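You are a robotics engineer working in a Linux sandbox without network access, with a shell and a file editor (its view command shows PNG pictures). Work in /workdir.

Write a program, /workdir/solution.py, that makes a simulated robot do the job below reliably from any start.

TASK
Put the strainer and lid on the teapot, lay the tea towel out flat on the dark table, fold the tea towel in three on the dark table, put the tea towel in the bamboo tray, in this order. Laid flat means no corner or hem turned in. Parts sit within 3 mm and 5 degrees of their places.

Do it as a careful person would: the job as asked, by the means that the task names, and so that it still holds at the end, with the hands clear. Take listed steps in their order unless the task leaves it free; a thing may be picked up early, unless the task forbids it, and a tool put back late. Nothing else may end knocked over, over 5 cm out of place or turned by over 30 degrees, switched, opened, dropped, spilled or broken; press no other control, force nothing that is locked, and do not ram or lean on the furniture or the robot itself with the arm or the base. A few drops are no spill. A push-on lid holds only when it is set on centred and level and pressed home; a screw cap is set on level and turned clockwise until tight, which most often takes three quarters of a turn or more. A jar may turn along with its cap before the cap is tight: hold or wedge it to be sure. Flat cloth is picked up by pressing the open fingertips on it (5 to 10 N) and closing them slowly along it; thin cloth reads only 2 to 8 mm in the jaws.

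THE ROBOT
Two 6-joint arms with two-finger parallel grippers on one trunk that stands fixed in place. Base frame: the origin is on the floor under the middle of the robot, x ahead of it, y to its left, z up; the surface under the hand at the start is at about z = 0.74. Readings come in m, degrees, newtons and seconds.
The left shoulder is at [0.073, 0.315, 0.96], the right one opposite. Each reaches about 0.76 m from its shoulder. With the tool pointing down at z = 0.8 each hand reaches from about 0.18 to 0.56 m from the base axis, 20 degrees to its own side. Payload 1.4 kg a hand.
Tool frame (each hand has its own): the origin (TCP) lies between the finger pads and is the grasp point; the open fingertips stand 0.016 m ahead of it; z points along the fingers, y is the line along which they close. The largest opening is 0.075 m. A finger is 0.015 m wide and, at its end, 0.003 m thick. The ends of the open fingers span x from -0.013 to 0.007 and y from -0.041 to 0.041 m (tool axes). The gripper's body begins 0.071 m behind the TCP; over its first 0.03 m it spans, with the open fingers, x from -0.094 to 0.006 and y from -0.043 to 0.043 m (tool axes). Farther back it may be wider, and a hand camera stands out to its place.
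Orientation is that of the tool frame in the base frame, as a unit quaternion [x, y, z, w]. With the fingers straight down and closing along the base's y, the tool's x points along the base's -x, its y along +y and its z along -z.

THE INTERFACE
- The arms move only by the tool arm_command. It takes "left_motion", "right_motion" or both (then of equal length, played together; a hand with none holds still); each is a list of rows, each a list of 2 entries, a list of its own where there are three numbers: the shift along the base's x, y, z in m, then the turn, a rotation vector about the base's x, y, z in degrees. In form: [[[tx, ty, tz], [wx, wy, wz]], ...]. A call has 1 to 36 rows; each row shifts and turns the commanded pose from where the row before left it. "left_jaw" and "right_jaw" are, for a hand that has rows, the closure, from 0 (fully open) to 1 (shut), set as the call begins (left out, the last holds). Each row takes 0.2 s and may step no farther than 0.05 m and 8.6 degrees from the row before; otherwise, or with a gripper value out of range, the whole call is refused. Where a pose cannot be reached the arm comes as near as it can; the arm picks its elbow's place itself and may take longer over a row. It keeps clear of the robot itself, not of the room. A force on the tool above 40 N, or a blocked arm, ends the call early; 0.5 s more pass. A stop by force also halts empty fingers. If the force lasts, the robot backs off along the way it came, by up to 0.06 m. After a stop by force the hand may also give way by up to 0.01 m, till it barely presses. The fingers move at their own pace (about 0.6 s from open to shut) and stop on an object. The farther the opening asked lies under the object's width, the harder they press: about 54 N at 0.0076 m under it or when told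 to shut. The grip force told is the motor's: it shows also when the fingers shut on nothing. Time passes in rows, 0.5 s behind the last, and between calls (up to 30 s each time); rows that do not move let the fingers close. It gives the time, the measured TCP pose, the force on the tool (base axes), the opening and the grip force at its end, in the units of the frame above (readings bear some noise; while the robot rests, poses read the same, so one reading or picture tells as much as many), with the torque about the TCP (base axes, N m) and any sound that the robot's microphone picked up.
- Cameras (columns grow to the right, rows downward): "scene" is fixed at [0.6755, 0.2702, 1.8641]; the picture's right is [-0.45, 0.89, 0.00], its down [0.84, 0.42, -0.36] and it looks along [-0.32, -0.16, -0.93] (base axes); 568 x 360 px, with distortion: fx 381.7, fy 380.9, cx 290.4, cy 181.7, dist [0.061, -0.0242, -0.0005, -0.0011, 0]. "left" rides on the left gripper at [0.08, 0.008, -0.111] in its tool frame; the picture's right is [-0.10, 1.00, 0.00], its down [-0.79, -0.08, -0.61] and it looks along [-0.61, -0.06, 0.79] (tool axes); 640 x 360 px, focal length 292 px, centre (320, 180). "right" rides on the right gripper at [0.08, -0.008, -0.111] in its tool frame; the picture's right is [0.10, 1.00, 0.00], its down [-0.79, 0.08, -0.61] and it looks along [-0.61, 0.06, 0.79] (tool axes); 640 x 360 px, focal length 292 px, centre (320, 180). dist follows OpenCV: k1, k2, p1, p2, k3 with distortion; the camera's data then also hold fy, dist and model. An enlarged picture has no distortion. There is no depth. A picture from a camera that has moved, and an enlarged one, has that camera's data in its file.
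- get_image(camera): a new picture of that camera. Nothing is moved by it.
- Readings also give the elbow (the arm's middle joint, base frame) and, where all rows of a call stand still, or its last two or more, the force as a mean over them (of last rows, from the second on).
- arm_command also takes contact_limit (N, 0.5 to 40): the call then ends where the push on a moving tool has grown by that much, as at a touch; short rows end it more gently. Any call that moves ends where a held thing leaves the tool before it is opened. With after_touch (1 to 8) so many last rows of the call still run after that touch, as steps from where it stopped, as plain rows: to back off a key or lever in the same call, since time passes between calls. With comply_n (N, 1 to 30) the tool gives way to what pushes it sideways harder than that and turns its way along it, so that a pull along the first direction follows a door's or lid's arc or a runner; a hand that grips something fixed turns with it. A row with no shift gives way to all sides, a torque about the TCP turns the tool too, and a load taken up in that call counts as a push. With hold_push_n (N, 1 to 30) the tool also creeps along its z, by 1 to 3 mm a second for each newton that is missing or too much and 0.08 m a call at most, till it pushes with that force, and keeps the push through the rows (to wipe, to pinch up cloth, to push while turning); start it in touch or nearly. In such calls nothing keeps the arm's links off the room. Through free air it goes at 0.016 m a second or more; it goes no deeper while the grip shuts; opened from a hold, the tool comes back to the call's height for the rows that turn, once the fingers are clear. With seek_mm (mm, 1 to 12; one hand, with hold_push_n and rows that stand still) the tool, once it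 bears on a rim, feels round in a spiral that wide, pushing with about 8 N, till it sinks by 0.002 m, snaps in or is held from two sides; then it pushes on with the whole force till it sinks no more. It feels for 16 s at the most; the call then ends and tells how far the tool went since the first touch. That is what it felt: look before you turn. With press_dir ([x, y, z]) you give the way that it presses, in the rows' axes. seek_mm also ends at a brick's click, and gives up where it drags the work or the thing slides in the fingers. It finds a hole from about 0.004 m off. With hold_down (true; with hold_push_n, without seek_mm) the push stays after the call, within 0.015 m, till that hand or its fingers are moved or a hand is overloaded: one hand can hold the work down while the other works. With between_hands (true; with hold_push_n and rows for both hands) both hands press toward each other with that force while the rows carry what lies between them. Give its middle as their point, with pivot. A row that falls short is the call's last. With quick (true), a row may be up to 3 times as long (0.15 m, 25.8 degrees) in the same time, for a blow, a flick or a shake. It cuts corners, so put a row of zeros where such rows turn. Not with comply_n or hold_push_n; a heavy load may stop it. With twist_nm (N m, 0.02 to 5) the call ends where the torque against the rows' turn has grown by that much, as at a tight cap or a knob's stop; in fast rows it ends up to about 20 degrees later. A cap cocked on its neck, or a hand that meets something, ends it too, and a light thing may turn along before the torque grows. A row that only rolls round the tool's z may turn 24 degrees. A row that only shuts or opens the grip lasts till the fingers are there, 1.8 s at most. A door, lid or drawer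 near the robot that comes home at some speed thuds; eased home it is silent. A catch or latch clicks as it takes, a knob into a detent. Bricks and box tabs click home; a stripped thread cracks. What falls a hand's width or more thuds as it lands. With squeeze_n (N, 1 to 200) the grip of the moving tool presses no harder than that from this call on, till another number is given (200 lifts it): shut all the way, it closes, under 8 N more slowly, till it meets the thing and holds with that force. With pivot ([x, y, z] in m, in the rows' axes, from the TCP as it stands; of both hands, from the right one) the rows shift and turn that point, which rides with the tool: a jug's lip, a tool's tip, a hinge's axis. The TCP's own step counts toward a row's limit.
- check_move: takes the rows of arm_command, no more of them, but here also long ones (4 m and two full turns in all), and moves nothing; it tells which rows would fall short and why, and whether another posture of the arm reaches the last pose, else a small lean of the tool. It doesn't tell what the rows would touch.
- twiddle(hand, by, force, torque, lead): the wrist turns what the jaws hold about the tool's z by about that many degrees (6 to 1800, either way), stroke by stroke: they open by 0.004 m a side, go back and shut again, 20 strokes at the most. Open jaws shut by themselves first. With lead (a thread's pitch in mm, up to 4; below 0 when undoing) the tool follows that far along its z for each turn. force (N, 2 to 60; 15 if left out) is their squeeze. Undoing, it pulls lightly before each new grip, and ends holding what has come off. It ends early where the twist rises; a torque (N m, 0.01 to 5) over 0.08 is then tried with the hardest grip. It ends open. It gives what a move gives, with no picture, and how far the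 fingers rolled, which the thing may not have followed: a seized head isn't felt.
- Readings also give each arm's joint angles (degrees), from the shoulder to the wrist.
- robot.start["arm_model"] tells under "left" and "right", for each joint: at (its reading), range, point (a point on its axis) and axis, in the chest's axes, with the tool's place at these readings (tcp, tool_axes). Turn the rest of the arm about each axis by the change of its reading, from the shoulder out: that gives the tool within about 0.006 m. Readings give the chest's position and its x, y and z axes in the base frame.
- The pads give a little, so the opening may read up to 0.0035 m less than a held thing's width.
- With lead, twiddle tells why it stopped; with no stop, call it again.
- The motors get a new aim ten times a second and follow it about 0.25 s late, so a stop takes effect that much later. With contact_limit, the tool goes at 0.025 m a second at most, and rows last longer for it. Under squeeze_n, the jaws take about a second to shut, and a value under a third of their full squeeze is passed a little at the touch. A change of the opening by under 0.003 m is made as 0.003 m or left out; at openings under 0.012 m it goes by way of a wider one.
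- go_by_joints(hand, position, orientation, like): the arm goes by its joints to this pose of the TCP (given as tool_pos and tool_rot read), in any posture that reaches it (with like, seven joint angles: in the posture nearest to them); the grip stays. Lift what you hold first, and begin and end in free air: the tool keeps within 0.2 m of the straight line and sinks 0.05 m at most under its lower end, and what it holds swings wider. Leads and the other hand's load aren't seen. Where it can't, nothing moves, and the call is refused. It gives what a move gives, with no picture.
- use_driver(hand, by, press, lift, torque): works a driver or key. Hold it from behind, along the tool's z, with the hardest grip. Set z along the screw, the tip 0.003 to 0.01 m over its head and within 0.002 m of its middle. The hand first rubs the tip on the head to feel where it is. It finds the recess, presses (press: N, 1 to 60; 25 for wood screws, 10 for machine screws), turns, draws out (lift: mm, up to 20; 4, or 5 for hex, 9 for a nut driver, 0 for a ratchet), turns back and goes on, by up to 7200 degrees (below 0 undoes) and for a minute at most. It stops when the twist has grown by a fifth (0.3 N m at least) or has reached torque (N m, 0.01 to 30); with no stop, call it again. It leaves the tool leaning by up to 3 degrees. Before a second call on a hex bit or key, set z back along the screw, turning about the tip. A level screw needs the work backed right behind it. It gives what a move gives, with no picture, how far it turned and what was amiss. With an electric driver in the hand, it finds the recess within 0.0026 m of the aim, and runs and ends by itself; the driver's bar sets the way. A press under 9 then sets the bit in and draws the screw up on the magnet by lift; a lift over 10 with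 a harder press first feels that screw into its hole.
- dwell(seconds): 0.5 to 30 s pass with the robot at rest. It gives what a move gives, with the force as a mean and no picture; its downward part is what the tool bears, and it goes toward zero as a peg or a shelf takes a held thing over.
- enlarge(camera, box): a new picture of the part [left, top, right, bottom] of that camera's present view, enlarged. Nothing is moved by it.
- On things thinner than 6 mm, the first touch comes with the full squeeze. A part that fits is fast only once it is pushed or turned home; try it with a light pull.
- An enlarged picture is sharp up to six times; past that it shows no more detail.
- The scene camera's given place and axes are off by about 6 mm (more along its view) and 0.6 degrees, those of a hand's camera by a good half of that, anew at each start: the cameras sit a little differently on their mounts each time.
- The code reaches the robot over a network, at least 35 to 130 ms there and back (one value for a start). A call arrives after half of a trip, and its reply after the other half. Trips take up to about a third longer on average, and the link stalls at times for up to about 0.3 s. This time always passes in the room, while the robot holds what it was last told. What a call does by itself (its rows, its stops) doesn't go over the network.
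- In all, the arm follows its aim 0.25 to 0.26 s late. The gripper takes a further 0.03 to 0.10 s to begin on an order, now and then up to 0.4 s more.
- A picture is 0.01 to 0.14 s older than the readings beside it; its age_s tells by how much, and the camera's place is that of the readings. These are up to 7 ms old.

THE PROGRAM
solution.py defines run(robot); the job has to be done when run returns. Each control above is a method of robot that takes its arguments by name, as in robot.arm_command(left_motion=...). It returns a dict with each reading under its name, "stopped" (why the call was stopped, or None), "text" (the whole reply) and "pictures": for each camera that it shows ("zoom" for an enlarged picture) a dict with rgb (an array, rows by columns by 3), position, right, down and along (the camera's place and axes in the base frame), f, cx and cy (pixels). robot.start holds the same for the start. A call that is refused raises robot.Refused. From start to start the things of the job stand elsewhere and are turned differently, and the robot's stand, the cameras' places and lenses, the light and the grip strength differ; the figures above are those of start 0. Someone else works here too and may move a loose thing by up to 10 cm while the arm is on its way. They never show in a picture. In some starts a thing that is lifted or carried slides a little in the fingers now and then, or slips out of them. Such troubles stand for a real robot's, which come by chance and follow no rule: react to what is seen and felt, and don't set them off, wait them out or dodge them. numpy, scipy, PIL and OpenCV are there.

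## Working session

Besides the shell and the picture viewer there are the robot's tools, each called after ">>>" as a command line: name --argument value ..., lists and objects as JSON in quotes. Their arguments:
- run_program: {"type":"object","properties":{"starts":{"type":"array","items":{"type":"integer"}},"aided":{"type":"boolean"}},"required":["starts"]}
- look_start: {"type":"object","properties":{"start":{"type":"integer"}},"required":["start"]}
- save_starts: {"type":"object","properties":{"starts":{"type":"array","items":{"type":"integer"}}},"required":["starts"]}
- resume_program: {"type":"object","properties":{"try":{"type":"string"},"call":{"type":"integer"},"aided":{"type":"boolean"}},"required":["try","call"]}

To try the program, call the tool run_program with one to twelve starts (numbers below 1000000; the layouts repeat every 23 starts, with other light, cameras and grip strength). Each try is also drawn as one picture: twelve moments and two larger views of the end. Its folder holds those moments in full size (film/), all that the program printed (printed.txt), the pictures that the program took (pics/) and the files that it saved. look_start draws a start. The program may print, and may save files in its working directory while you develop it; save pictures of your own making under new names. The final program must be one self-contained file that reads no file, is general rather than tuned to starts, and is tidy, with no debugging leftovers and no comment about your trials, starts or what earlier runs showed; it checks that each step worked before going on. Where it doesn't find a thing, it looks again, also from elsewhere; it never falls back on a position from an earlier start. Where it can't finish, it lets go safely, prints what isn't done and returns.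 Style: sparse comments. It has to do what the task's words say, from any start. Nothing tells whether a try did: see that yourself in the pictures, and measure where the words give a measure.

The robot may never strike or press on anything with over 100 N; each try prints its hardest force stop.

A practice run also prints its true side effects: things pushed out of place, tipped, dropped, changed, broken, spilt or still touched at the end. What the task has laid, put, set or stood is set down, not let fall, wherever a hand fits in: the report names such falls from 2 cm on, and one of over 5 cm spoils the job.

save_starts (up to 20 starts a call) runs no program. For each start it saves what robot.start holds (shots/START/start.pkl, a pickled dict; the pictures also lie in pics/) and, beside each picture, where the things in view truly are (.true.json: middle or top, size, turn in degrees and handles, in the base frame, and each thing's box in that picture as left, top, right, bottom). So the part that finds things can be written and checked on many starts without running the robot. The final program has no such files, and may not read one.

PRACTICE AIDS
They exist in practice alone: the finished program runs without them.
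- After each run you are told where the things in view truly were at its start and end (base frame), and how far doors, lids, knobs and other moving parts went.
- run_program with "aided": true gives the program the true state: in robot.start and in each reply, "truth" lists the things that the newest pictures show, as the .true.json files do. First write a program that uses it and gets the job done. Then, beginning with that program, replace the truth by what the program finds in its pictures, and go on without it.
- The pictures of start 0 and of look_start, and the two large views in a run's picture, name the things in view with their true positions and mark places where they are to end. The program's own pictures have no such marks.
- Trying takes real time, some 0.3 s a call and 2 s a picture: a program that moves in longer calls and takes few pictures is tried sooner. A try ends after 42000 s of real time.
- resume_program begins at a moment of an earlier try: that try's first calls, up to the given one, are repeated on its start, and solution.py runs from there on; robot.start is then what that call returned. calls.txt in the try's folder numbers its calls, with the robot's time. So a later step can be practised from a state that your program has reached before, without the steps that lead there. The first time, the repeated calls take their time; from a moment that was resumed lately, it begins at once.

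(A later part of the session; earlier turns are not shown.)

```bash
cd /workdir && cat src/e_round.py src/e_shape.py src/f_teapot.py
```

```text
Fit = collections.namedtuple("Fit", "share middle axis")


class Round:
    """A round thing, known by its circular edges.

    Each has a radius and a height in mm, and shows when a face of the first slope is turned to the camera and one of
    the second slope is turned away.
    """

    def __init__(self, *edges):
        self.edges = np.array(edges) * [0.001, 0.001, 1, 1]

    def marks(self, eye, axis, count):
        """Points on the edges, the tangents there, and which of them show."""
        a = unit(np.cross(axis, [0.6, 0.8, 0.01]))
        out = heading(np.arange(count) * 360 / count) @ [a, np.cross(axis, a)]
        radius, height, *slopes = self.edges.T[..., None, None]
        points = out * radius + axis * height
        front, back = (dot(out * np.sin(s) + axis * np.cos(s), unit(eye - points)) for s in np.radians(slopes))
        return points.reshape(-1, 3), np.tile(np.cross(axis, out), (len(points), 1)), ((front > 0.04) & (back < 0)).ravel()

    def cover(self, view, fit):
        """The pixels that the thing hides."""
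        points, along, _ = self.marks(view.pos - fit.middle, fit.axis, 90)
        hull = cv2.convexHull(view.pixel(fit.middle + points + 0.001 * np.cross(along, fit.axis)).round().astype(np.int32))
        return cv2.fillConvexPoly(np.zeros(view.rgb.shape[:2], np.uint8), hull, 1) > 0

    def trace(self, view, middle, axis, count=180):
        """The marks that face the camera: offsets from the middle, pixels and normals."""
        points, along, facing = self.marks(view.pos - middle, axis, count)
        px = view.pixel(middle + points[facing])
        return points[facing], px, unit(left_of(view.pixel(middle + points[facing] + 0.001 * along[facing]) - px))

    @staticmethod
    def slopes(view, sigma):
        """The gradients of brightness and colour, as complex numbers, relative to the brightness round about."""
        r, g, b = blur(view.rgb, sigma).transpose(2, 0, 1)
        rises = [np.dot([1j, 1], np.stack(np.gradient(c), -2)) for c in (g, 2 * (r - b), 3 * g - 1.5 * (r + b))]
        return np.array(rises) * sigma / (blur(g, 8) + 8)

    def search(self, view, middle, axis, reach, shown):
        """A few places near a guess where many edges of the picture run along the marks."""
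        slopes = self.slopes(view, max(1.2, 0.0005 * view.f[0] / norm(middle - view.pos)))
        edges = np.pad((slopes ** 2).sum(0) / ((abs(slopes) ** 2).sum(0) + 0.04 ** 2) * shown, 1)
        points, _, normal = self.trace(view, middle, axis, 48)
        span = np.arange(-reach, reach + 1e-4, 0.001)
        shifts = np.array(list(itertools.product(span, span, np.arange(-0.005, 0.0051, 0.001))))
        px = np.clip(view.pixel(middle + points + shifts[:, None]) + 1.5, 0, np.array(edges.shape[::-1]) - 1).astype(int)
        score = (edges[px[..., 1], px[..., 0]] @ (normal @ [1, -1j]) ** 2).real
        for _ in range(4):
            best = shifts[score.argmax()]
            score[norm(shifts - best) < 0.0025] = -1
            yield middle + best

    def refine(self, view, slopes, shown, start, axis, height, play):
        """Fits the marks to the nearest edges; the share is that of the marks which were met."""
        scale = view.f[0] / norm(start - view.pos)
        steps = np.linspace(-2, 2, 41)

        def read(image, px):
            return ndimage.map_coordinates(image, [px[..., 1], px[..., 0]], order=1)

        def gaps(v):
            px = view.pixel(start + v[:3] / 1000 + points @ turn([v[3], v[4], 0]).T)
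            return dot(px - found, normal)[used] / max(scale * 0.0002, 0.5)

        def residual(v):
            gap = gaps(v)
            return np.r_[gap / (1 + gap ** 2) ** 0.35, (start[2] + v[2] / 1000 - height) / 0.003, v[3:] / play]

        v = np.zeros(5)
        for width in (0.0008, 0.0006, 0.0004, 0.0003):
            tilt = turn([v[3], v[4], 0])
            points, px, normal = self.trace(view, start + v[:3] / 1000, tilt @ axis)
            points, visible = points @ tilt, read(shown, px) > 0.99
            line = px[:, None] + normal[:, None] * steps[:, None] * max(width * scale, 1)
            rise = norm(np.stack([(read(s, line) * (normal @ [1, -1j])[:, None]).real for s in slopes], -1))
            peak = np.pad((rise[:, 1:-1] > rise[:, :-2]) & (rise[:, 1:-1] >= rise[:, 2:]), ((0, 0), (1, 1)))
            worth = peak * np.sqrt(rise) * (rise > 0.012) * np.exp(-steps ** 2 / 2)
            found, used = line[np.arange(len(px)), worth.argmax(1)], visible & worth.any(1)
            v = optimize.least_squares(residual, v, max_nfev=15).x
        return Fit(np.exp(-gaps(v) ** 2 / 2).sum() / max(visible.sum(), 55), start + v[:3] / 1000, turn([v[3], v[4], 0]) @ axis)

    def find(self, view, middle, axis=UP, reach=0.008, play=0.4, hidden=False, least=0.38):
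        """The best fit near a guess, whose axis may be off by about play degrees; None if the thing isn't there."""
        shown = np.pad(np.ones(np.array(view.rgb.shape[:2]) - 6), 3) * np.logical_not(hidden)
        slopes = self.slopes(view, 1.2)
        starts = [middle, *self.search(view, middle, axis, reach, shown)]
        fit = max((self.refine(view, slopes, shown, start, axis, middle[2], play) for start in starts), key=lambda f: f.share)
        return fit if fit.share > least else None


SIDE_EDGES = (41.5, -16.2, 38, 51), (48.1, -24.4, 49, 80), (51.7, -45.3, 78, 100)
FLANGE_EDGES = (29, 0, 0, 180), (22.6, 0, 0, 180), (21.4, -1.2, -45, 180), (29, -10, 92, 180)
BELLY = Round(*SIDE_EDGES)
POT = Round(*SIDE_EDGES, (27.5, 0, 0, 180), (26, -1.3, -45, 180))
FLANGE = Round(*FLANGE_EDGES)
STRAINER = Round(*FLANGE_EDGES, (24.2, -57.2, 102, 180))
LID = Round((29, 0, 0, 180), (29, -4, 92, 180))


Corner = collections.namedtuple("Corner", "tip inward trust flat")


class Shape:
    """The towel as seen from above: its outline, and the corners that stick out."""

    PERIOD, STRIPE = 0.0424, 0.0175

    def __init__(self, view, grid):
        self.grid = grid
        points = grid.points(TABLE + 0.003)
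        colours = Colours(view.rgb, 0.6)
        blue = view.sample(morph(colours.blue, cv2.MORPH_OPEN, 1).astype(np.float32), points) > 0.5
        near = cv2.distanceTransform((~blue).astype(np.uint8), cv2.DIST_L2, 5) * grid.cell < 0.017
        pale = view.sample(white_or_blue(colours).astype(np.float32), points) > 0.5
        parts = blobs(morph(morph(near & pale, cv2.MORPH_OPEN, 1), cv2.MORPH_CLOSE, 2))
        self.mask = ndimage.binary_fill_holes(parts[0]) if parts else np.zeros(grid.shape, bool)
        self.area = self.mask.sum() * grid.cell ** 2
        if not parts:
            return
        warm = view.sample(colours.warm, points)
        white, dark = np.percentile(warm[self.mask], [88, 6])
        self.dye = np.clip((white - warm) / (white - dark), 0, 1).astype(np.float32)
        contour = cv2.findContours(self.mask.astype(np.uint8), cv2.RETR_EXTERNAL, cv2.CHAIN_APPROX_NONE)[0][0]
        self.outline = grid.place(contour[:, 0, ::-1])
        self.hull = self.outline[cv2.convexHull(self.outline.astype(np.float32), returnPoints=False)[:, 0]]
        self.cells = grid.place(np.argwhere(self.mask))
        self.middle = self.cells.mean(0)

    def about(self, point, radius):
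        return self.cells[norm(self.cells - point) < radius]

    def weave(self, t):
        return np.clip(0.5 + (self.STRIPE / 2 - abs(t % self.PERIOD - self.PERIOD / 2)) / 0.004, 0, 1) / 2

    def likeness(self, tip, inward):
        """How well a free corner of the woven pattern fits near a tip (0 to 1), with its place and bisector."""
        ab = Grid([-0.0051, -0.0051], [0.035, 0.035], 0.0026).points()[..., :2].reshape(-1, 2) + 0.0012
        inside = ab.min(1) > 0
        dye = self.weave(ab).sum(1)
        weight = np.exp(-norm(ab) / 0.02)
        cover = blur(self.mask, 0.7)

        def misfit(v):
            hems = heading(v[..., 2:4]) * v[..., 4:6, None]
            p = v[..., None, :2] / 1000 + ab @ hems
            seen = self.grid.read(cover, p)
            wrong = np.where(inside, seen * (2 * (self.grid.read(self.dye, p) - dye)) ** 2 + (1 - seen) ** 2, seen ** 2)
            warp = ((v[..., 3] - v[..., 2] - 90) / 130) ** 2 + 0.5 * ((v[..., 4:6] - 1) ** 2).sum(-1)
            return np.minimum(wrong, 1) @ weight / weight.sum() + warp

        best = np.r_[tip * 1000, bearing(inward) - 45, bearing(inward) + 45, 1, 1]
        spread = np.array([3, 3, 18, 18, 0.08, 0.08])
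        draw = np.random.default_rng(0)
        for _ in range(9):
            trials = best + draw.normal(size=(150, 6)) * spread
            elite = trials[np.argsort(misfit(trials))[:12]]
            best, spread = elite.mean(0), 0.5 * elite.std(0) + 0.45 * spread
        return 1 - float(misfit(best)), best[:2] / 1000, heading(best[2:4].mean())

    def share(self, radius):
        """For each point of the outline, the part of a disc about it that is cloth."""
        kernel = disc(int(radius / self.grid.cell)).astype(np.float32)
        return self.grid.read(cv2.filter2D(self.mask.astype(np.float32), -1, kernel / kernel.sum()), self.outline)

    def corners(self):
        """Points that stick out, each with the way into the cloth and the chance that it is a true corner."""
        wide, close = self.share(0.016), self.share(0.006)
        found = []
        for k in np.argsort(wide):
            tip = self.outline[k]
            around = norm(self.outline - tip) < 0.008
            if wide[k] > 0.43 or wide[k] > wide[around].min() or any(norm(tip - c.tip) < 0.016 for c in found):
                continue
            inward = unit(self.about(tip, 0.03).mean(0) - tip)
            like, place, bisector = self.likeness(tip, inward)
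            like -= 0.6 * max(0, close[around].min() - 0.36)
            white = 1 - np.clip(2 * self.grid.read(self.dye, self.about(tip, 0.008)).mean(), 0, 1)
            narrow = np.clip((0.3 - len(self.about(tip, 0.04)) * self.grid.cell ** 2 / (np.pi * 0.04 ** 2)) / 0.15, 0, 1)
            trust = max(np.clip((like - 0.78) / 0.18, 0, 1), 0.1 + (0.2 + 0.45 * white) * narrow)
            found.append(Corner(place, bisector, trust, True) if like > 0.9 else Corner(tip, inward, trust, False))
        return found

    def hemmed(self, a, b):
        """Whether one straight hem runs between two corners."""
        gaps = norm(np.linspace(a.tip, b.tip, 20)[:, None] - self.outline[::2]).min(1)
        along = unit(b.tip - a.tip)
        square = all(abs(abs(c.inward @ along) - 0.7) < 0.2 for c in (a, b))
        return a.flat and b.flat and square and gaps.max() < 0.015

    def extreme(self, direction):
        return self.hull[np.argmax(self.hull @ direction)]

    def ends(self, axis):
        """The left and the right corner at the end to which the axis points."""
        return {h: self.extreme(axis + SIDE[h] * left_of(axis) * np.sign(axis[0])) for h in HANDS}

    def faults(self):
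        """For cloth that lies nearly flat, the corners that are turned in; None if it is far from flat."""
        _, axis, length, width = self.box()
        if self.area < 0.112 or not (0.395 < length < 0.445 and 0.28 < width < 0.325):
            return None
        good = [c.tip for c in self.corners() if c.flat]
        ways = [unit(a * axis + b * left_of(axis)) for a in (1, -1) for b in (1, -1)]
        faults = [Corner(self.extreme(way), -way, 0, False) for way in ways
                  if not any(norm(self.extreme(way) - tip) < 0.01 for tip in good)]
        return faults if faults or self.area > 0.96 * cv2.contourArea(self.hull.astype(np.float32)) else None

    def box(self):
        """The tightest rectangle round the cloth: middle, long axis, length and width."""
        middle, size, angle = cv2.minAreaRect(self.hull.astype(np.float32))
        axis = heading(angle if size[0] > size[1] else angle + 90)
        return np.array(middle), axis * np.sign(axis[0]), max(size), min(size)


# Heights are those of a part's first edge: over the table, over its seat's first edge, and of the fingertips over it.
Part = collections.namedtuple("Part", "name shape top seat standing seated depth grip width")


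class Teapot:
    """Puts the strainer and the lid on the teapot with the left hand."""

    PARTS = (Part("strainer", STRAINER, FLANGE, POT, 0.06, 0.01, 0.05, -0.008, 0.057),
             Part("lid", LID, LID, FLANGE, 0.0115, 0.004, 0.0075, 0.0105, 0.017))
    HAND = "left"

    def __init__(self, rig, room, planner):
        self.rig, self.room, self.planner = rig, room, planner
        self.wrong, self.stack = [], 0.0

    def survey(self, attempt=0):
        self.planner.park(way=attempt)
        self.room.survey(self.rig.look("scene"), self.wrong)

    def look(self, middle, pot=None):
        corners = np.array([[1, 1, 0], [1, -1, 0], [-1, 1, 0], [-1, -1, 0]])
        points = [middle + 0.042 * corners] + ([] if pot is None else [pot - 0.03 * UP + 0.048 * corners])
        return self.rig.close_up(self.HAND, np.concatenate(points))

    def grip_pose(self, part, middle, rot):
        """The tool's place with the fingertips' lowest corner at the part's grip height."""
        return middle + (part.grip + 0.007 * abs(rot[2, 0])) * UP + 0.004 * rot[:, 2] * [1, 1, 0] - TIP * rot[:, 2]

    def turns(self, part, here, there, leans=(0, 10, 20, 30, 38)):
        """The hand's turns for taking a part and for setting it down, at one lean; and their cost."""
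        rots = np.array([[tool(yaw, lean) for yaw in range(-180, 180, 5)] for lean in leans])
        costs = []
        for middle, rise in ((here, 0.05), (there, part.depth + 0.02)):
            (q, low), (_, high) = (self.planner.strain(self.HAND, middle + (part.grip + z) * UP, rots) for z in (0, rise))
            costs.append(low + high + (q[..., 5] / 200) ** 2)
        total = costs[0].min(1) + costs[1].min(1) + (np.array(leans) / 60) ** 2
        k = total.argmin()
        return rots[k, costs[0][k].argmin()], rots[k, costs[1][k].argmin()], total[k]

    def nudge(self, pos, rot):
        """Moves the command by what the hand lacks of a pose."""
        here, turned = self.rig.pose(self.HAND)
        n = int(max(norm(pos - here) / 0.02, norm(turn_of(rot @ turned.T)) / 5)) + 1
        return self.rig.send({self.HAND: [((pos - here) / n, turn_of(rot @ turned.T) / n)] * n})

    def holds(self, part):
        return abs(self.rig.width(self.HAND) - part.width) < 0.005

    def let_go(self, part):
        self.rig.jaws({self.HAND: max(0, 1 - (part.width + 0.025) / 0.075)}, rows=2)
        self.rig.settle([self.HAND])
        self.rig.shift({self.HAND: 0.04 * UP})

    def take(self, part, middle, rot):
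        """Grips a part that was seen near a place; returns its middle."""
        rig, hand = self.rig, self.HAND
        shape = part.shape if middle[2] < Room.POT_TOP else part.top
        self.planner.travel({hand: (self.grip_pose(part, middle, rot) + TIP * rot[:, 2] + 0.045 * UP, rot)}, jaws={hand: 0})
        rig.sight(hand)
        for reach in (0.016, 0.006, 0.004, 0.004):
            found = shape.find(self.look(middle), middle, reach=reach, play=2, least=0.55)
            if not found:
                self.wrong.append(middle)
                rig.shift({hand: 0.04 * UP})
                raise Mishap
            middle = found.middle
            if norm(self.grip_pose(part, middle, rot) - rig.pos(hand)) < 0.0018:
                break
            self.nudge(self.grip_pose(part, middle, rot), rot)
        rig.jaws({hand: 1}, rows=3, squeeze_n=30)
        if not self.holds(part):
            self.let_go(part)
            raise Mishap
        rig.settle([hand])
        self.room.lift(part.name)
        return middle

    def inside(self, middle, axis=UP):
        """The place and the axis of the held part in the tool's frame."""
        pos, rot = self.rig.pose(self.HAND)
        return [(middle - pos) @ rot, axis @ rot]

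    def align(self, part, inside, shapes, seat, height, slack):
        """Brings the held part level to a height over a seat, by sight; returns both middles, or None."""
        rig, hand = self.rig, self.HAND
        for k in range(7):
            if not self.holds(part):
                raise Mishap
            pos, rot = rig.pose(hand)
            view = self.look(pos + rot @ inside[0], seat)
            pos, rot = rig.pose(hand)
            tries = (shapes[0].find(view, pos + rot @ inside[0], rot @ turn([0, tilt, 0]) @ inside[1], play=4, least=least)
                     for least in (0.6, 0.45) for tilt in (0, 7, -7, 15, -15))
            held = next(filter(None, tries), None)
            found = held and shapes[1].find(view, seat, reach=0.006 if k else 0.014, hidden=shapes[0].cover(view, held))
            if not found or rig.reading(hand)[0][2] - rig.aim[hand][0][2] > 0.02:
                return None
            seat, inside[:] = found.middle, self.inside(held.middle, held.axis)
            level = np.degrees(np.cross(held.axis, UP))
            miss = seat + height * UP - held.middle
            if norm(miss[:2]) < slack + 0.00015 * k and abs(miss[2]) < 0.003 and norm(level) < 1.5:
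                return held.middle, seat
            self.nudge(seat + height * UP + turn(level) @ (pos - held.middle), turn(level) @ rot)
        return None

    def lower(self, pos, rot):
        """Lowers the hand to a pose; False if it stops short."""
        for _ in range(2):
            if not self.nudge(pos, rot) and self.rig.pos(self.HAND)[2] < pos[2] + 0.006:
                return True
        return False

    def insert(self, part, inside, middle, seat):
        """Lowers an aligned part into its seat and centres it on the pot; returns the middle of the pot's mouth, or None."""
        pos, rot = self.rig.pose(self.HAND)
        home = pos + seat + part.seated * UP - middle
        deep = part.seat is POT
        if not all(self.lower(home + height * UP, rot) for height in ([part.depth - 0.012, 0.01] if deep else [part.depth])):
            return None
        if not deep:
            self.nudge(home - 0.008 * UP, rot)
        height = self.stack + part.seated + 0.0015 * deep
        centred = self.align(part, inside, (part.top, BELLY), seat - self.stack * UP, height, 0.0007 if deep else 0.0014)
        return centred and centred[1:]

    def set_down(self, part, inside, spot, rot):
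        here, tip = self.rig.tip(self.HAND), spot + rot @ (TIP * UP - inside[0])
        way = [at(p, max(here[2], tip[2] + 0.02)) for p in (here, tip)] + [tip - 0.004 * UP]
        self.planner.follow({self.HAND: way}, {self.HAND: rot}, exact=True, step=0.025)
        self.let_go(part)

    def move_aside(self, part, middle, home, cost):
        """Moves a part to a free place from which it is easier to bring home, if there is one."""
        spots = [middle + at(r * heading(a), 0) for r in (0.06, 0.1) for a in range(0, 360, 45)]
        self.room.lift(part.name)
        plans = [(self.turns(part, middle, p, (-30, -20, -10, 0, 20)), self.turns(part, p, home)[2], p)
                 for p in spots if self.room.free(p) > 0.045]
        plans = [(turns[2] + onward, turns, p) for turns, onward, p in plans if turns[2] + onward < cost - 1]
        if not plans:
            return None
        _, (first, last, _), spot = min(plans, key=lambda plan: plan[0])
        middle = self.take(part, middle, first)
        self.set_down(part, self.inside(middle), at(spot, middle[2]), last)
        return spot

    def check(self, part, mouth):
        """Where a part lies on the pot, and how far from its place; None if it isn't there."""
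        home = mouth + (self.stack + part.seated) * UP
        view = self.look(home, mouth)
        top = part.top.find(view, home, play=4)
        pot = top and BELLY.find(view, mouth, hidden=part.top.cover(view, top))
        if not pot:
            return top and (top.middle, np.inf)
        self.room.pot = pot.middle[:2]
        miss = top.middle - pot.middle - (self.stack + part.seated) * UP
        return top.middle, max(norm(miss[:2]), abs(miss[2]), 0.04 * norm(top.axis[:2]))

    def put_on(self, part, middle):
        """Takes a part from a place to the teapot; returns where it lies then and how far from its place, if known."""
        rig, hand, room = self.rig, self.HAND, self.room
        home = at(room.pot, room.POT_TOP + self.stack + part.seated)
        first, last, cost = self.turns(part, middle, home)
        if cost > 2 and middle[2] < room.POT_TOP and (spot := self.move_aside(part, middle, home, cost)) is not None:
            return spot, np.inf
        middle = self.take(part, middle, first)
        inside = self.inside(middle)
        height = part.seated + part.depth + 0.01
        for attempt in range(3):
            seat = at(room.pot, room.POT_TOP + self.stack)
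            tip = seat + height * UP + last @ (TIP * UP - inside[0])
            way = [at(rig.tip(hand), tip[2] + 0.012), tip + 0.012 * UP, tip + 0.002 * UP]
            self.planner.follow({hand: way}, {hand: last}, exact=True, step=0.035)
            rig.settle([hand])
            rig.sight(hand)
            aligned = self.align(part, inside, (part.shape, part.seat), seat, height, 0.001 if part.seat is POT else 0.0006)
            mouth = aligned and self.insert(part, inside, *aligned)
            if mouth:
                self.let_go(part)
                return self.check(part, *mouth)
            rig.settle([hand])
            self.nudge(at(rig.pos(hand), tip[2] + 0.03), rig.rot(hand))
            if not aligned:
                self.survey(attempt)
                last = turn([0, 0, bearing(room.pot - rig.arms[hand].base) - bearing(seat[:2] - rig.arms[hand].base)]) @ last
        self.set_down(part, inside, middle, first)
        return None

    def place(self, part):
        """Works until a part sits in its place."""
        room, lies, tried = self.room, None, 0
        for attempt in range(7):
            if attempt and not lies:
                room.loose.add(part.name)
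                self.survey(attempt - 1)
            seen = room.parts.get(part.name, room.pot)
            on_pot = norm(seen[:2] - room.pot) < 0.04
            middle = at(room.pot, room.POT_TOP + self.stack + part.seated) if on_pot else at(seen, TABLE + part.standing)
            try:
                lies = self.put_on(part, lies[0] if lies else middle)
            except Mishap:
                lies = None
            if lies and lies[1] < (0.003 if tried else 0.002):
                self.stack += part.seated
                room.pot_top = room.POT_TOP + self.stack + (0.024 if part.shape is LID else 0)
                return
            tried += bool(lies) and lies[1] < np.inf
        raise Failure(f"the {part.name} is not in its place on the teapot")
```

```bash
cd /workdir && cat src/f_towel.py src/z_run.py exp/_dev.py exp/e15.py
```

```text
class Towel:
    """Spreads, folds and stows the towel."""

    HOVER = TABLE + 0.12
    THIRD = 0.133

    def __init__(self, rig, room, planner):
        self.rig, self.room, self.planner = rig, room, planner
        self.grips, self.missed = {}, []
        self.luck = np.random.default_rng(1)

    def find(self):
        """The towel as it lies, with the hands out of the way; it looks again with them elsewhere."""
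        for way in range(3):
            self.planner.park(way=way)
            if shape := self.look():
                return shape
        raise Failure("the tea towel is not to be seen")

    def look(self):
        whole = self.rig.look("scene")
        if not self.grips:
            self.room.survey(whole)
        grid = Grid([0.05, -0.9], [0.95, 0.9], 0.004)
        blue = whole.sample(Colours(whole.rgb, 0.6).blue.astype(np.float32), grid.points()) > 0.5
        parts = blobs(morph(morph(blue, cv2.MORPH_CLOSE, 5), cv2.MORPH_OPEN, 2), 200)
        if not parts:
            return None
        cells = grid.place(np.argwhere(morph(parts[0], cv2.MORPH_DILATE, 10)))
        view = self.rig.close_up("scene", np.c_[cells, np.full(len(cells), TABLE)])
        shape = Shape(view, Grid(cells.min(0), cells.max(0), 0.001))
        return shape if shape.area > 0.005 else None

    def spot(self, corner):
        """Where to pinch a corner, and the way in which the fingers close."""
        tries = sum(norm(corner.tip - p) < 0.04 for p in self.missed)
        return corner.tip + (0.016 + 0.004 * min(tries, 3)) * corner.inward, left_of(corner.inward)

    def pinch(self, spots, closure=0.5, slack=30.0, least=0.0008, press=6):
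        """Pinches the cloth up at (place, closing direction) with each hand named; lets go if one misses."""
        rig = self.rig
        rots = self.planner.grips(spots, slack)[0]

        def poses(z):
            return {h: [(at(spots[h][0], z) - TIP * rot[:, 2], rot)] for h, rot in rots.items()}

        self.planner.travel({h: (at(spots[h][0], self.HOVER), rots[h]) for h in spots}, jaws=dict.fromkeys(spots, closure))
        for h in spots:
            rig.sight(h)
        rig.move(poses(TABLE + 0.03), step=0.04)
        rig.settle(spots)
        pressed = {h: [(pos - rig.arms[h].give(pos, rot, press * UP), rot)] for h, [(pos, rot)] in poses(TABLE - 0.006).items()}
        rig.move({h: poses(TABLE)[h] + pressed[h] for h in spots}, step=0.018)
        rig.jaws(dict.fromkeys(spots, 1), rows=2)
        self.grips = rots
        missed = [spots[h][0] for h in spots if rig.width(h) < least]
        self.missed = self.missed + missed if missed else []
        if missed:
            self.release()
        return not missed

    def holds(self):
        return all(self.rig.width(h) > 0.0005 for h in self.grips)

    def release(self):
        hands, self.grips = list(self.grips), {}
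        self.rig.jaws(dict.fromkeys(hands, 0.3))
        self.rig.settle(hands)
        self.rig.shift({h: 0.05 * UP for h in hands}, step=0.025)

    def carry(self, tips, ends, **options):
        """Takes the held cloth along a path, going on after a stop unless it has slipped."""
        for _ in range(3):
            stopped = self.planner.follow(tips, ends, **options)
            if not self.holds():
                break
            gaps = np.max([norm(np.array(points) - self.rig.tip(h)) for h, points in tips.items()], 0)
            if not stopped or gaps[-1] < 0.02:
                return
            tips = {h: points[min(gaps.argmin() + 1, len(points) - 1):] for h, points in tips.items()}
        raise Mishap

    def put_down(self):
        """Lowers whatever is still held and lets go."""
        rig = self.rig
        for h in [h for h in self.grips if rig.width(h) <= 0.0005]:
            del self.grips[h]
            rig.jaws({h: 0.3})
        if self.grips:
            spots = self.plot(list(self.grips), 0.2 * (len(self.grips) - 1), 0.2, 0.2, 0.1, range(-90, 91, 30))[0]
            idle = [h for h in HANDS if h not in self.grips]
            if idle:
                self.planner.park(idle)
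            self.planner.follow({h: [at(p, max(rig.tip(h)[2], TABLE + 0.1)), at(p, TABLE + 0.02)] for h, p in spots.items()}, self.grips)
            self.release()

    def stretch(self):
        """Draws the hands apart until the cloth is taut, eases off, and returns its span."""
        rig = self.rig
        rig.settle()
        while self.holds():
            line = rig.tip("left") - rig.tip("right")
            lag = (rig.aim["left"][0] - rig.aim["right"][0] - rig.reading("left")[0] + rig.reading("right")[0]) @ unit(line)
            if lag > 0.026:
                by = unit(line) * (lag - 0.004) / 2
                rig.shift({"left": -by, "right": by})
                rig.settle()
            if lag > 0.026 or norm(line) > 0.42 or rig.shift({h: SIDE[h] * 0.018 * unit(line) for h in HANDS}):
                return norm(rig.tip("left") - rig.tip("right"))
        raise Mishap

    def reach(self, hand, spot, most=0.52):
        radius = norm(spot - self.rig.arms[hand].base)
        return (over(radius, most, 0.06) + over(radius, most - 0.2, 0.5) + over(-radius, -0.25, 0.06)
                + over(-spot[..., 0], -0.26, 0.025))

    def access(self, hand, spot):
        """The cost of pinching or letting go at a place."""
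        return (self.reach(hand, spot) + over(-self.room.off_things(spot), -0.07, 0.04)
                + over(-abs(self.room.off_tray(spot)), -0.03, 0.025) + over(-self.room.on_table(spot), -0.02, 0.012))

    def plot(self, hands, span, run, width, border, angles, extra=None, throw=0.0):
        """Where to lay hanging cloth: the hands' last places and the way in which it trails."""
        room = self.room
        x, y, angle = np.meshgrid(room.near + np.arange(0.025, 0.4, 0.015), np.arange(-0.6, 0.61, 0.015), list(angles))
        middle, trail = np.c_[x.ravel(), y.ravel()], heading(angle.ravel())
        across = left_of(trail)
        cost = 0
        for h in hands:
            spot = middle + SIDE[h] * span / 2 * across
            cost = cost + self.access(h, spot) + self.reach(h, spot + trail * (run - throw), 0.68)
        keep = np.argsort(cost)[:6000]
        middle, trail, across, cost = middle[keep], trail[keep], across[keep], cost[keep]
        cover = [(a, b) for a in np.linspace(0, run, 9) for b in np.linspace(-width / 2, width / 2, 5)]
        cloth = middle[:, None] + np.array(cover) @ np.stack([trail, across], 1)
        cost = cost + over(-room.off_things(cloth).min(1), -0.045, 0.025) + over(-room.on_table(cloth).min(1), -border, 0.015)
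        k = (cost + (extra(middle, trail, room.off_tray(cloth)) if extra else 0)).argmin()
        return {h: middle[k] + SIDE[h] * span / 2 * across[k] for h in hands}, trail[k]

    def flat_plot(self, span):
        """The place for laying the towel flat by a short hem."""
        def extra(middle, trail, tray):
            return (1 - trail[:, 0]) / 0.03 + over(-tray.min(1), -0.04, 0.02)

        return self.plot(HANDS, span, 0.47, 0.3, 0.04, range(-12, 13, 4), extra, throw=0.08)

    def turned(self, was, now):
        """The hands' turns that keep each pinch as it was made when the cloth's direction changes."""
        return {h: turn([0, 0, bearing(now[h]) - bearing(was[h])]) @ rot for h, rot in self.grips.items()}

    def sweep(self, spots, trail, way, ends, **options):
        """Carries the cloth through points given by distance along the trail and height."""
        self.carry({h: [at(p + trail * a, TABLE + z) for a, z in way] for h, p in spots.items()}, ends, **options)

    def lay(self, spots, trail, length, drag, ends, floor=0.0):
        """Lowers hanging cloth while drawing it along, and lets go."""
        self.sweep(spots, trail, [(length + drag, length + 0.03 + floor)], ends)
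        self.rig.call("dwell", seconds=0.8)
        way = np.array([(length + drag - 0.08, length - 0.03), (drag + 0.07, 0.07), (0.03, 0.04), (0, 0.008)])
        self.sweep(spots, trail, way + [0, floor], ends, step=0.04)
        self.release()

    def cast(self, spots, trail, ends):
        """Swings the hanging towel out beyond the hands' reach and draws it back flat."""
        self.sweep(spots, trail, [(0.08, 0.42)], ends)
        self.rig.call("dwell", seconds=0.8)
        far = min(max(a for a in np.arange(0.2, 0.401, 0.01) if a < 0.21 or norm(p + a * trail - self.rig.arms[h].base) < 0.7)
                  for h, p in spots.items())
        self.sweep(spots, trail, [(far, 0.41), (far - 0.08, 0.3), (0.2, 0.1)], ends, step=0.13, swing=25, quick=True)
        self.sweep(spots, trail, [(0.03, 0.04), (0, 0.008)], ends, step=0.04)
        self.release()

    def trail_out(self, hand, corner):
        """Hangs the towel by one corner and trails it out on the table."""
        def extra(middle, trail, tray):
            return self.access(OTHER[hand], middle + trail * 0.47) + 0.5 * (tray < 0).mean(1)

        spots, trail = self.plot([hand], 0, 0.5, 0.2, 0.05, -SIDE[hand] * np.arange(45, 136, 15), extra)
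        ends = self.turned({hand: corner.inward}, {hand: trail})
        start = spots[hand] + trail * 0.5
        self.carry({hand: [at(corner.tip, TABLE + 0.15), at((corner.tip + start) / 2, TABLE + 0.45)]}, ends)
        self.lay(spots, trail, 0.47, 0.03, ends)

    def spread_by(self, corners):
        """Hangs the towel between two corners and lays it down toward the robot."""
        was = {h: c.inward for h, c in corners.items()}
        spots, trail = self.flat_plot(min(norm(corners["left"].tip - corners["right"].tip) - 0.05, 0.27))
        apart = min(norm(corners["left"].tip - corners["right"].tip) - 0.05, 0.38)
        middle = (spots["left"] + spots["right"]) / 2 + 0.1 * trail
        self.carry({h: [at(self.rig.tip(h), TABLE + 0.1), at(middle + [0, SIDE[h] * apart / 2], TABLE + 0.42)] for h in HANDS},
                   self.turned(was, {h: [0.8, -SIDE[h]] for h in HANDS}))
        span = self.stretch()
        if span < 0.33:
            spots, trail = self.flat_plot(span)
            return self.cast(spots, trail, self.turned(was, {h: trail - SIDE[h] * left_of(trail) for h in HANDS}))
        length, drag, square = (0.23, 0.13, 0) if span > 0.415 else (0.29, 0.08, 1)
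        spots, trail = self.plot(HANDS, span, length + drag, span + 0.03, 0.06, range(-30, 31, 10),
                                 lambda middle, trail, tray: (1 - trail[:, 0]) / 0.3 + 2 * (tray < 0).mean(1))
        self.lay(spots, trail, length, drag, self.turned(was, {h: square * trail - SIDE[h] * left_of(trail) for h in HANDS}))

    def options(self, shape):
        """Corners for one hand or for both, with how much lifting them should open the towel."""
        corners = shape.corners()
        corners = [c._replace(trust=max(c.trust, 0.8)) if any(norm(c.tip - d.tip) > 0.44 for d in corners) else c for c in corners]
        extent = norm(shape.hull - shape.middle).max()
        for h in HANDS:
            edge = shape.outline[self.access(h, shape.outline).argmin()]
            for c in corners + [Corner(edge, unit(shape.about(edge, 0.04).mean(0) - edge), 0, False)]:
                yield (0.2 * c.trust + 0.1 * norm(c.tip - shape.middle) / extent) * np.interp(shape.area, [0.035, 0.06], [1, 0.3]), {h: c}
        for a, b in itertools.permutations(corners, 2):
            apart = norm(a.tip - b.tip)
            if shape.area < 0.027 or apart < 0.19 or a.tip[1] < b.tip[1] - 0.08:
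                continue
            if shape.hemmed(a, b):
                worth = 1.6 if apart < 0.33 else 1.1
            else:
                diagonal = np.interp(shape.area, [0.045, 0.06], [0.75, 0.2])
                worth = np.interp(apart, [0.19, 0.24, 0.31, 0.35, 0.42, 0.44], [0.4, 1, 1, 0.75, 0.75, diagonal])
            behind = (shape.middle - a.tip) @ left_of(unit(a.tip - b.tip))
            yield worth * a.trust * b.trust * np.interp(behind, [0, 0.06], [1, 0.6]), {"left": a, "right": b}

    def choose(self, shape):
        def burden(pick):
            return sum(0.15 * self.access(h, self.spot(c)[0]) + 0.1 * sum(norm(c.tip - p) < 0.04 for p in self.missed)
                       for h, c in pick.items())

        options = sorted(((worth - burden(pick), pick) for worth, pick in self.options(shape)), key=lambda o: -o[0])[:6]
        return max(options, key=lambda o: o[0] + self.luck.normal(0, 0.015)
                   - 0.06 * self.planner.grips({h: self.spot(c) for h, c in o[1].items()})[1])[1]

    def open_up(self, shape):
        pick = self.choose(shape)
        if self.pinch({h: self.spot(c) for h, c in pick.items()}):
            self.spread_by(pick) if len(pick) == 2 else self.trail_out(*pick.popitem())

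    def free_corner(self, corner):
        """Lifts the cloth behind a corner that is turned in, so that it springs out."""
        spot = corner.tip + 0.035 * corner.inward
        hand = min(HANDS, key=lambda h: self.access(h, spot))
        if self.pinch({hand: (spot, left_of(corner.inward))}):
            self.sweep({hand: spot}, corner.inward, [(0.015, 0.06), (0.005, 0.035), (0, 0.008)], self.grips, step=0.02)
            self.release()

    def fold(self, shape):
        """Lifts the near hem and lays the towel back and forth in three layers."""
        axis = shape.box()[1]
        corners = {h: Corner(tip, unit(axis - SIDE[h] * left_of(axis)), 1, True) for h, tip in shape.ends(-axis).items()}
        spots = {h: self.spot(c) for h, c in corners.items()}
        if not self.pinch(spots):
            return False
        half = norm(spots["left"][0] - spots["right"][0]) / 2 - 0.003
        middle = (spots["left"][0] + spots["right"][0]) / 2
        middle = middle + axis * (max(self.room.near, 0.25) + 0.02 - middle[0])
        self.sweep({h: middle + SIDE[h] * half * left_of(axis) for h in HANDS}, axis, [(0.01, 0.06), (0, 0.245)], self.grips, step=0.035)
        shape = self.look()
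        if shape is None:
            raise Mishap
        far = shape.ends(axis)
        across = unit(far["left"] - far["right"])
        if abs(norm(far["left"] - far["right"]) - 0.29) > 0.03:
            raise Mishap
        hem = {h: (far["left"] + far["right"]) / 2 + SIDE[h] * half * across for h in HANDS}
        way = [(self.THIRD - 0.01, 0.255), (-0.02, 0.115), (0.02, 0.1), (self.THIRD - 0.04, 0.045), (self.THIRD - 0.011, 0.018)]
        self.sweep(hem, left_of(across), way, self.grips, step=0.03)
        self.release()
        return True

    def lies_ready(self, shape):
        """Whether flat cloth lies free on the table, with its near hem within reach of both hands."""
        room, axis = self.room, shape.box()[1]
        free = min(room.on_table(shape.hull).min(), room.off_tray(shape.outline).min(), room.off_things(shape.outline).min())
        return free > 0 and axis[0] > 0.9 and all(self.access(h, tip + 0.012 * axis) < 2.5 for h, tip in shape.ends(-axis).items())

    def folded(self, shape):
        _, _, length, width = shape.box()
        return 0.255 < length < 0.33 and 0.11 < width < 0.175 and 0.031 < shape.area < 0.05

    def stowed(self, shape):
        return self.folded(shape) and self.room.off_tray(shape.hull).max() < 0.002

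    def stow(self, shape, variant=0):
        """Hangs the folded towel by all layers of one end and lays it along the tray."""
        middle, axis, length, _ = shape.box()
        axis = axis * np.sign(axis[1])
        end = middle - axis * length / 2
        for k in range(4):
            kind = (k + variant) % 2
            self.rig.kind = kind
            spot, closing = [(end + 0.025 * axis, left_of(axis)), (end + 0.027 * axis, axis)][kind]
            if self.pinch({"right": (spot, closing)}, 0, 12, 0.0068, 9):
                break
        else:
            return False
        self.snap('pinched')
        centre, trail, _ = self.room.tray
        spots = {"right": centre - 0.125 * trail}
        ends = self.turned({"right": axis}, {"right": trail})
        self.carry({"right": [at(spot + 0.01 * axis, TABLE + 0.1), at(spot + 0.05 * axis, TABLE + 0.32)]}, self.grips, step=0.035)
        self.snap('hung')
        self.lay(spots, trail, 0.28, 0.06, ends, floor=0.006)
        return True

    def finish(self, seconds):
        """Does whichever step the towel's state calls for, until it lies folded in the tray."""
        stage, freed = "laid out flat", 0
        while self.rig.state["t"] < seconds:
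            shape = self.find()
            try:
                if stage != "laid out flat" and self.stowed(shape):
                    return
                if stage != "laid out flat" and self.folded(shape):
                    stage = "put in the tray"
                    self.stow(shape, self.variant)
                    continue
                stage, faults = "laid out flat", shape.faults()
                if faults == [] and self.lies_ready(shape):
                    stage = "folded"
                    self.fold(shape)
                elif faults and len(faults) == 1 and freed < 2 and self.lies_ready(shape):
                    freed += 1
                    self.free_corner(faults[0])
                else:
                    freed = 0
                    self.open_up(shape)
            except Mishap:
                self.put_down()
        raise Failure(f"the tea towel is not {stage}")


def run(robot):
    rig, room = Rig(robot), Room()
    planner = Planner(rig, room)
    teapot, towel = Teapot(rig, room, planner), Towel(rig, room, planner)
    rig.rise()
    room.survey(rig.look("scene"))
    rig.calibrate()
    planner.park(["right"])
    for part in teapot.PARTS:
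        teapot.place(part)
    rig.jaws({teapot.HAND: 0}, squeeze_n=200)
    towel.finish(1500)

import time as _time, json as _json, pickle as _pk, builtins as _b
np.set_printoptions(precision=4, suppress=True, linewidth=200)
_T0=_time.time(); _LOG=[]; _RIG=[]
def print(*a,**k):
    with open('log.txt','a') as f: _b.print(*a,**k,file=f)
def truth(rig,name,reply=None):
    for t in (reply or rig.state).get('truth',[]):
        if t['name']==name: return t
def keep(rig,tag,view,**extra):
    _LOG.append(dict(tag=tag,view=dict(view.__dict__),t=rig.state['t'],call=rig.calls,**extra)); return view
def dump(robot): _pk.dump(dict(log=_LOG,start={k:v for k,v in robot.start.items() if k!='pictures'}),open('log.pkl','wb'))
def rep(rig,tag,hands=HANDS):
    s=rig.state
    print(f"[{tag}] t={s['t']} {(s['stopped'] or '')[:70]}", *[f"| {h[0]}: {rig.tip(h).round(3)} F={rig.force(h).round(0)} w={rig.width(h)*1000:.1f}" for h in hands])
def tow(t):
    if t: print('    truth',np.round(t['own_corners'],3).tolist(),'open',t['lies_open'],'top',t['top_z'])
_call=Rig.call
def _counted(self,name,**a):
    self.calls=getattr(self,'calls',0)+1
    if not _RIG: _RIG.append(self)
    t0=self.state['t']; r=_call(self,name,**a); self.last=r
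    if name=='arm_command':
        with open('moves.txt','a') as f:
            hs=[h for h in HANDS if h+'_motion' in a]
            _b.print(self.calls,f"t={r['t']:.0f} n={len(a[hs[0]+'_motion'])}",*[f"| {h[0]} tip={self.tip(h).round(3)} lag={((self.aim[h][0]+np.sum([x[0] for x in a[h+'_motion']],0)-self.reading(h)[0])*1000).round(0)} z={self.rot(h)[:,2].round(1)} F={self.force(h).round(0)} w={self.width(h)*1000:.1f}/{r[h+'_gripper_force']:.0f}" for h in hs],'STOP '+r['stopped'] if r['stopped'] else '',*['!!'+l for l in r['text'].split('\n') if 'out of reach' in l or 'leant' in l or 'thud' in l],file=f)
    return r
Rig.call=_counted
def _snap(T,tag):
    rig=T.rig; p=np.mean([rig.tip(h) for h in T.grips],0)
    pts=np.array([[p[0]+a,p[1]+b,z] for a in(-.15,.15) for b in(-.22,.22) for z in(TABLE,p[2])])
    keep(rig,'~'+tag,rig.close_up('scene',pts)); rep(rig,tag,list(T.grips))
Towel.snap=_snap
_look=Towel.look
def _klook(T):
    cu=T.rig.close_up; rig=T.rig
    def f(*a):
        v=cu(*a); keep(rig,'held' if T.grips else 'look',v,truth=truth(rig,'tea towel',rig.last),room={k:v for k,v in T.room.__dict__.items() if k!='cloth'}); return v
    rig.close_up=f
    try: s=_look(T)
    finally: del rig.close_up
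    if s:
        fl=s.faults(); print(f"LOOK {sum(e['tag']=='look' for e in _LOG)-1}{'h' if T.grips else ''} t={rig.state['t']:.0f} real={_time.time()-_T0:.0f} call={rig.calls} area={s.area:.3f} box={np.round(s.box()[2:],3)} faults={fl and len(fl)}",'ready' if fl is not None and T.lies_ready(s) else ''); tow(_LOG[-1]['truth'])
    return s
Towel.look=_klook
def _trace(cls,name,after=None,show=lambda r:r):
    f=getattr(cls,name)
    def g(self,*a,**k):
        n=len(_LOG)
        try: r=f(self,*a,**k)
        except Mishap:
            print('  ',name,'MISHAP t',self.rig.state['t']); raise
        print('  ',name,'->',show(r),'t',self.rig.state['t'])
        if cls is Towel and name not in('choose','stretch','pinch','spread_by'):
            for e in [e for e in _LOG[:n] if e['tag']=='look'][-1:]: e['did']=e.get('did','')+name+' '
        if after: after(self,r)
        return r
    setattr(cls,name,g)
def _note(T,pick): _LOG[-1]['pick']={h:tuple(c) for h,c in pick.items()}
_trace(Towel,'choose',_note,lambda r:{h[0]:(c.tip.round(2),round(float(c.trust),2),c.flat) for h,c in r.items()})
_trace(Towel,'stretch',show=lambda r:round(r,3))
for _n in ('cast','lay','trail_out','free_corner','fold','stow','put_down'): _trace(Towel,_n)
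_jaws=Rig.jaws
def _kjaws(rig,c,**k):
    z0={h:(rig.tip(h)[2],rig.force(h)[2],np.degrees(np.arccos(-rig.rot(h)[2,2])),rig.width(h)) for h in c}
    r=_jaws(rig,c,**k)
    for h in c:
        if c[h]==1: print('    SHUT',h[0],'z=%.3f F=%.0f lean=%.0f open=%.0f'%(*z0[h][:3],z0[h][3]*1000),'w=%.1f'%(rig.width(h)*1000),getattr(rig,'kind',''))
    rig.kind=''
    return r
Rig.jaws=_kjaws
_find=Round.find
def _kfind(self,view,middle,*a,least=0.38,**k):
    r=_find(self,view,middle,*a,least=-1,**k); n=[x for x in ('POT','BELLY','FLANGE','STRAINER','LID') if globals()[x] is self][0]
    print('      find',n,((r.middle-middle)*1000).round(1),np.degrees(r.axis[:2]).round(1),round(r.share,2),'' if r.share>least else 'NONE')
    if _RIG and r.share<least+.05 and sum(e['tag']==n for e in _LOG)<12: keep(_RIG[0],n,view,middle=middle,args=(a,k))
    return r if r.share>least else None
Round.find=_kfind
def tr(rig,tag):
    if 'truth' in rig.robot.start:
        r=rig.call('get_image',camera='scene')
        print('   TEA',tag,'t',rig.state['t'],*[(t['name'][-4:],t['centre'],t['tilt']) for t in r.get('truth',[]) if t['name'] in('teapot','tea strainer','teapot lid')])
for _n in ('take','align','insert','move_aside'): _trace(Teapot,_n)
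_trace(Teapot,'put_on',lambda K,r:tr(K.rig,'put'))
_trace(Teapot,'survey',lambda K,r:(print('    ',K.room.parts,K.room.pot),tr(K.rig,'survey')))
_run=run
def guarded(f):
    def run(robot):
        import traceback
        try: f(robot)
        except BaseException: print(traceback.format_exc())
        finally: dump(robot)
    return run
def limit(seconds):
    f=Towel.finish; Towel.finish=lambda T,s:f(T,seconds)
limit(380)
@guarded
def run(robot):
    Towel.variant=int(robot.start['pictures']['scene']['position'][0]*1e4)%2
    _run(robot); print('DONE')
```

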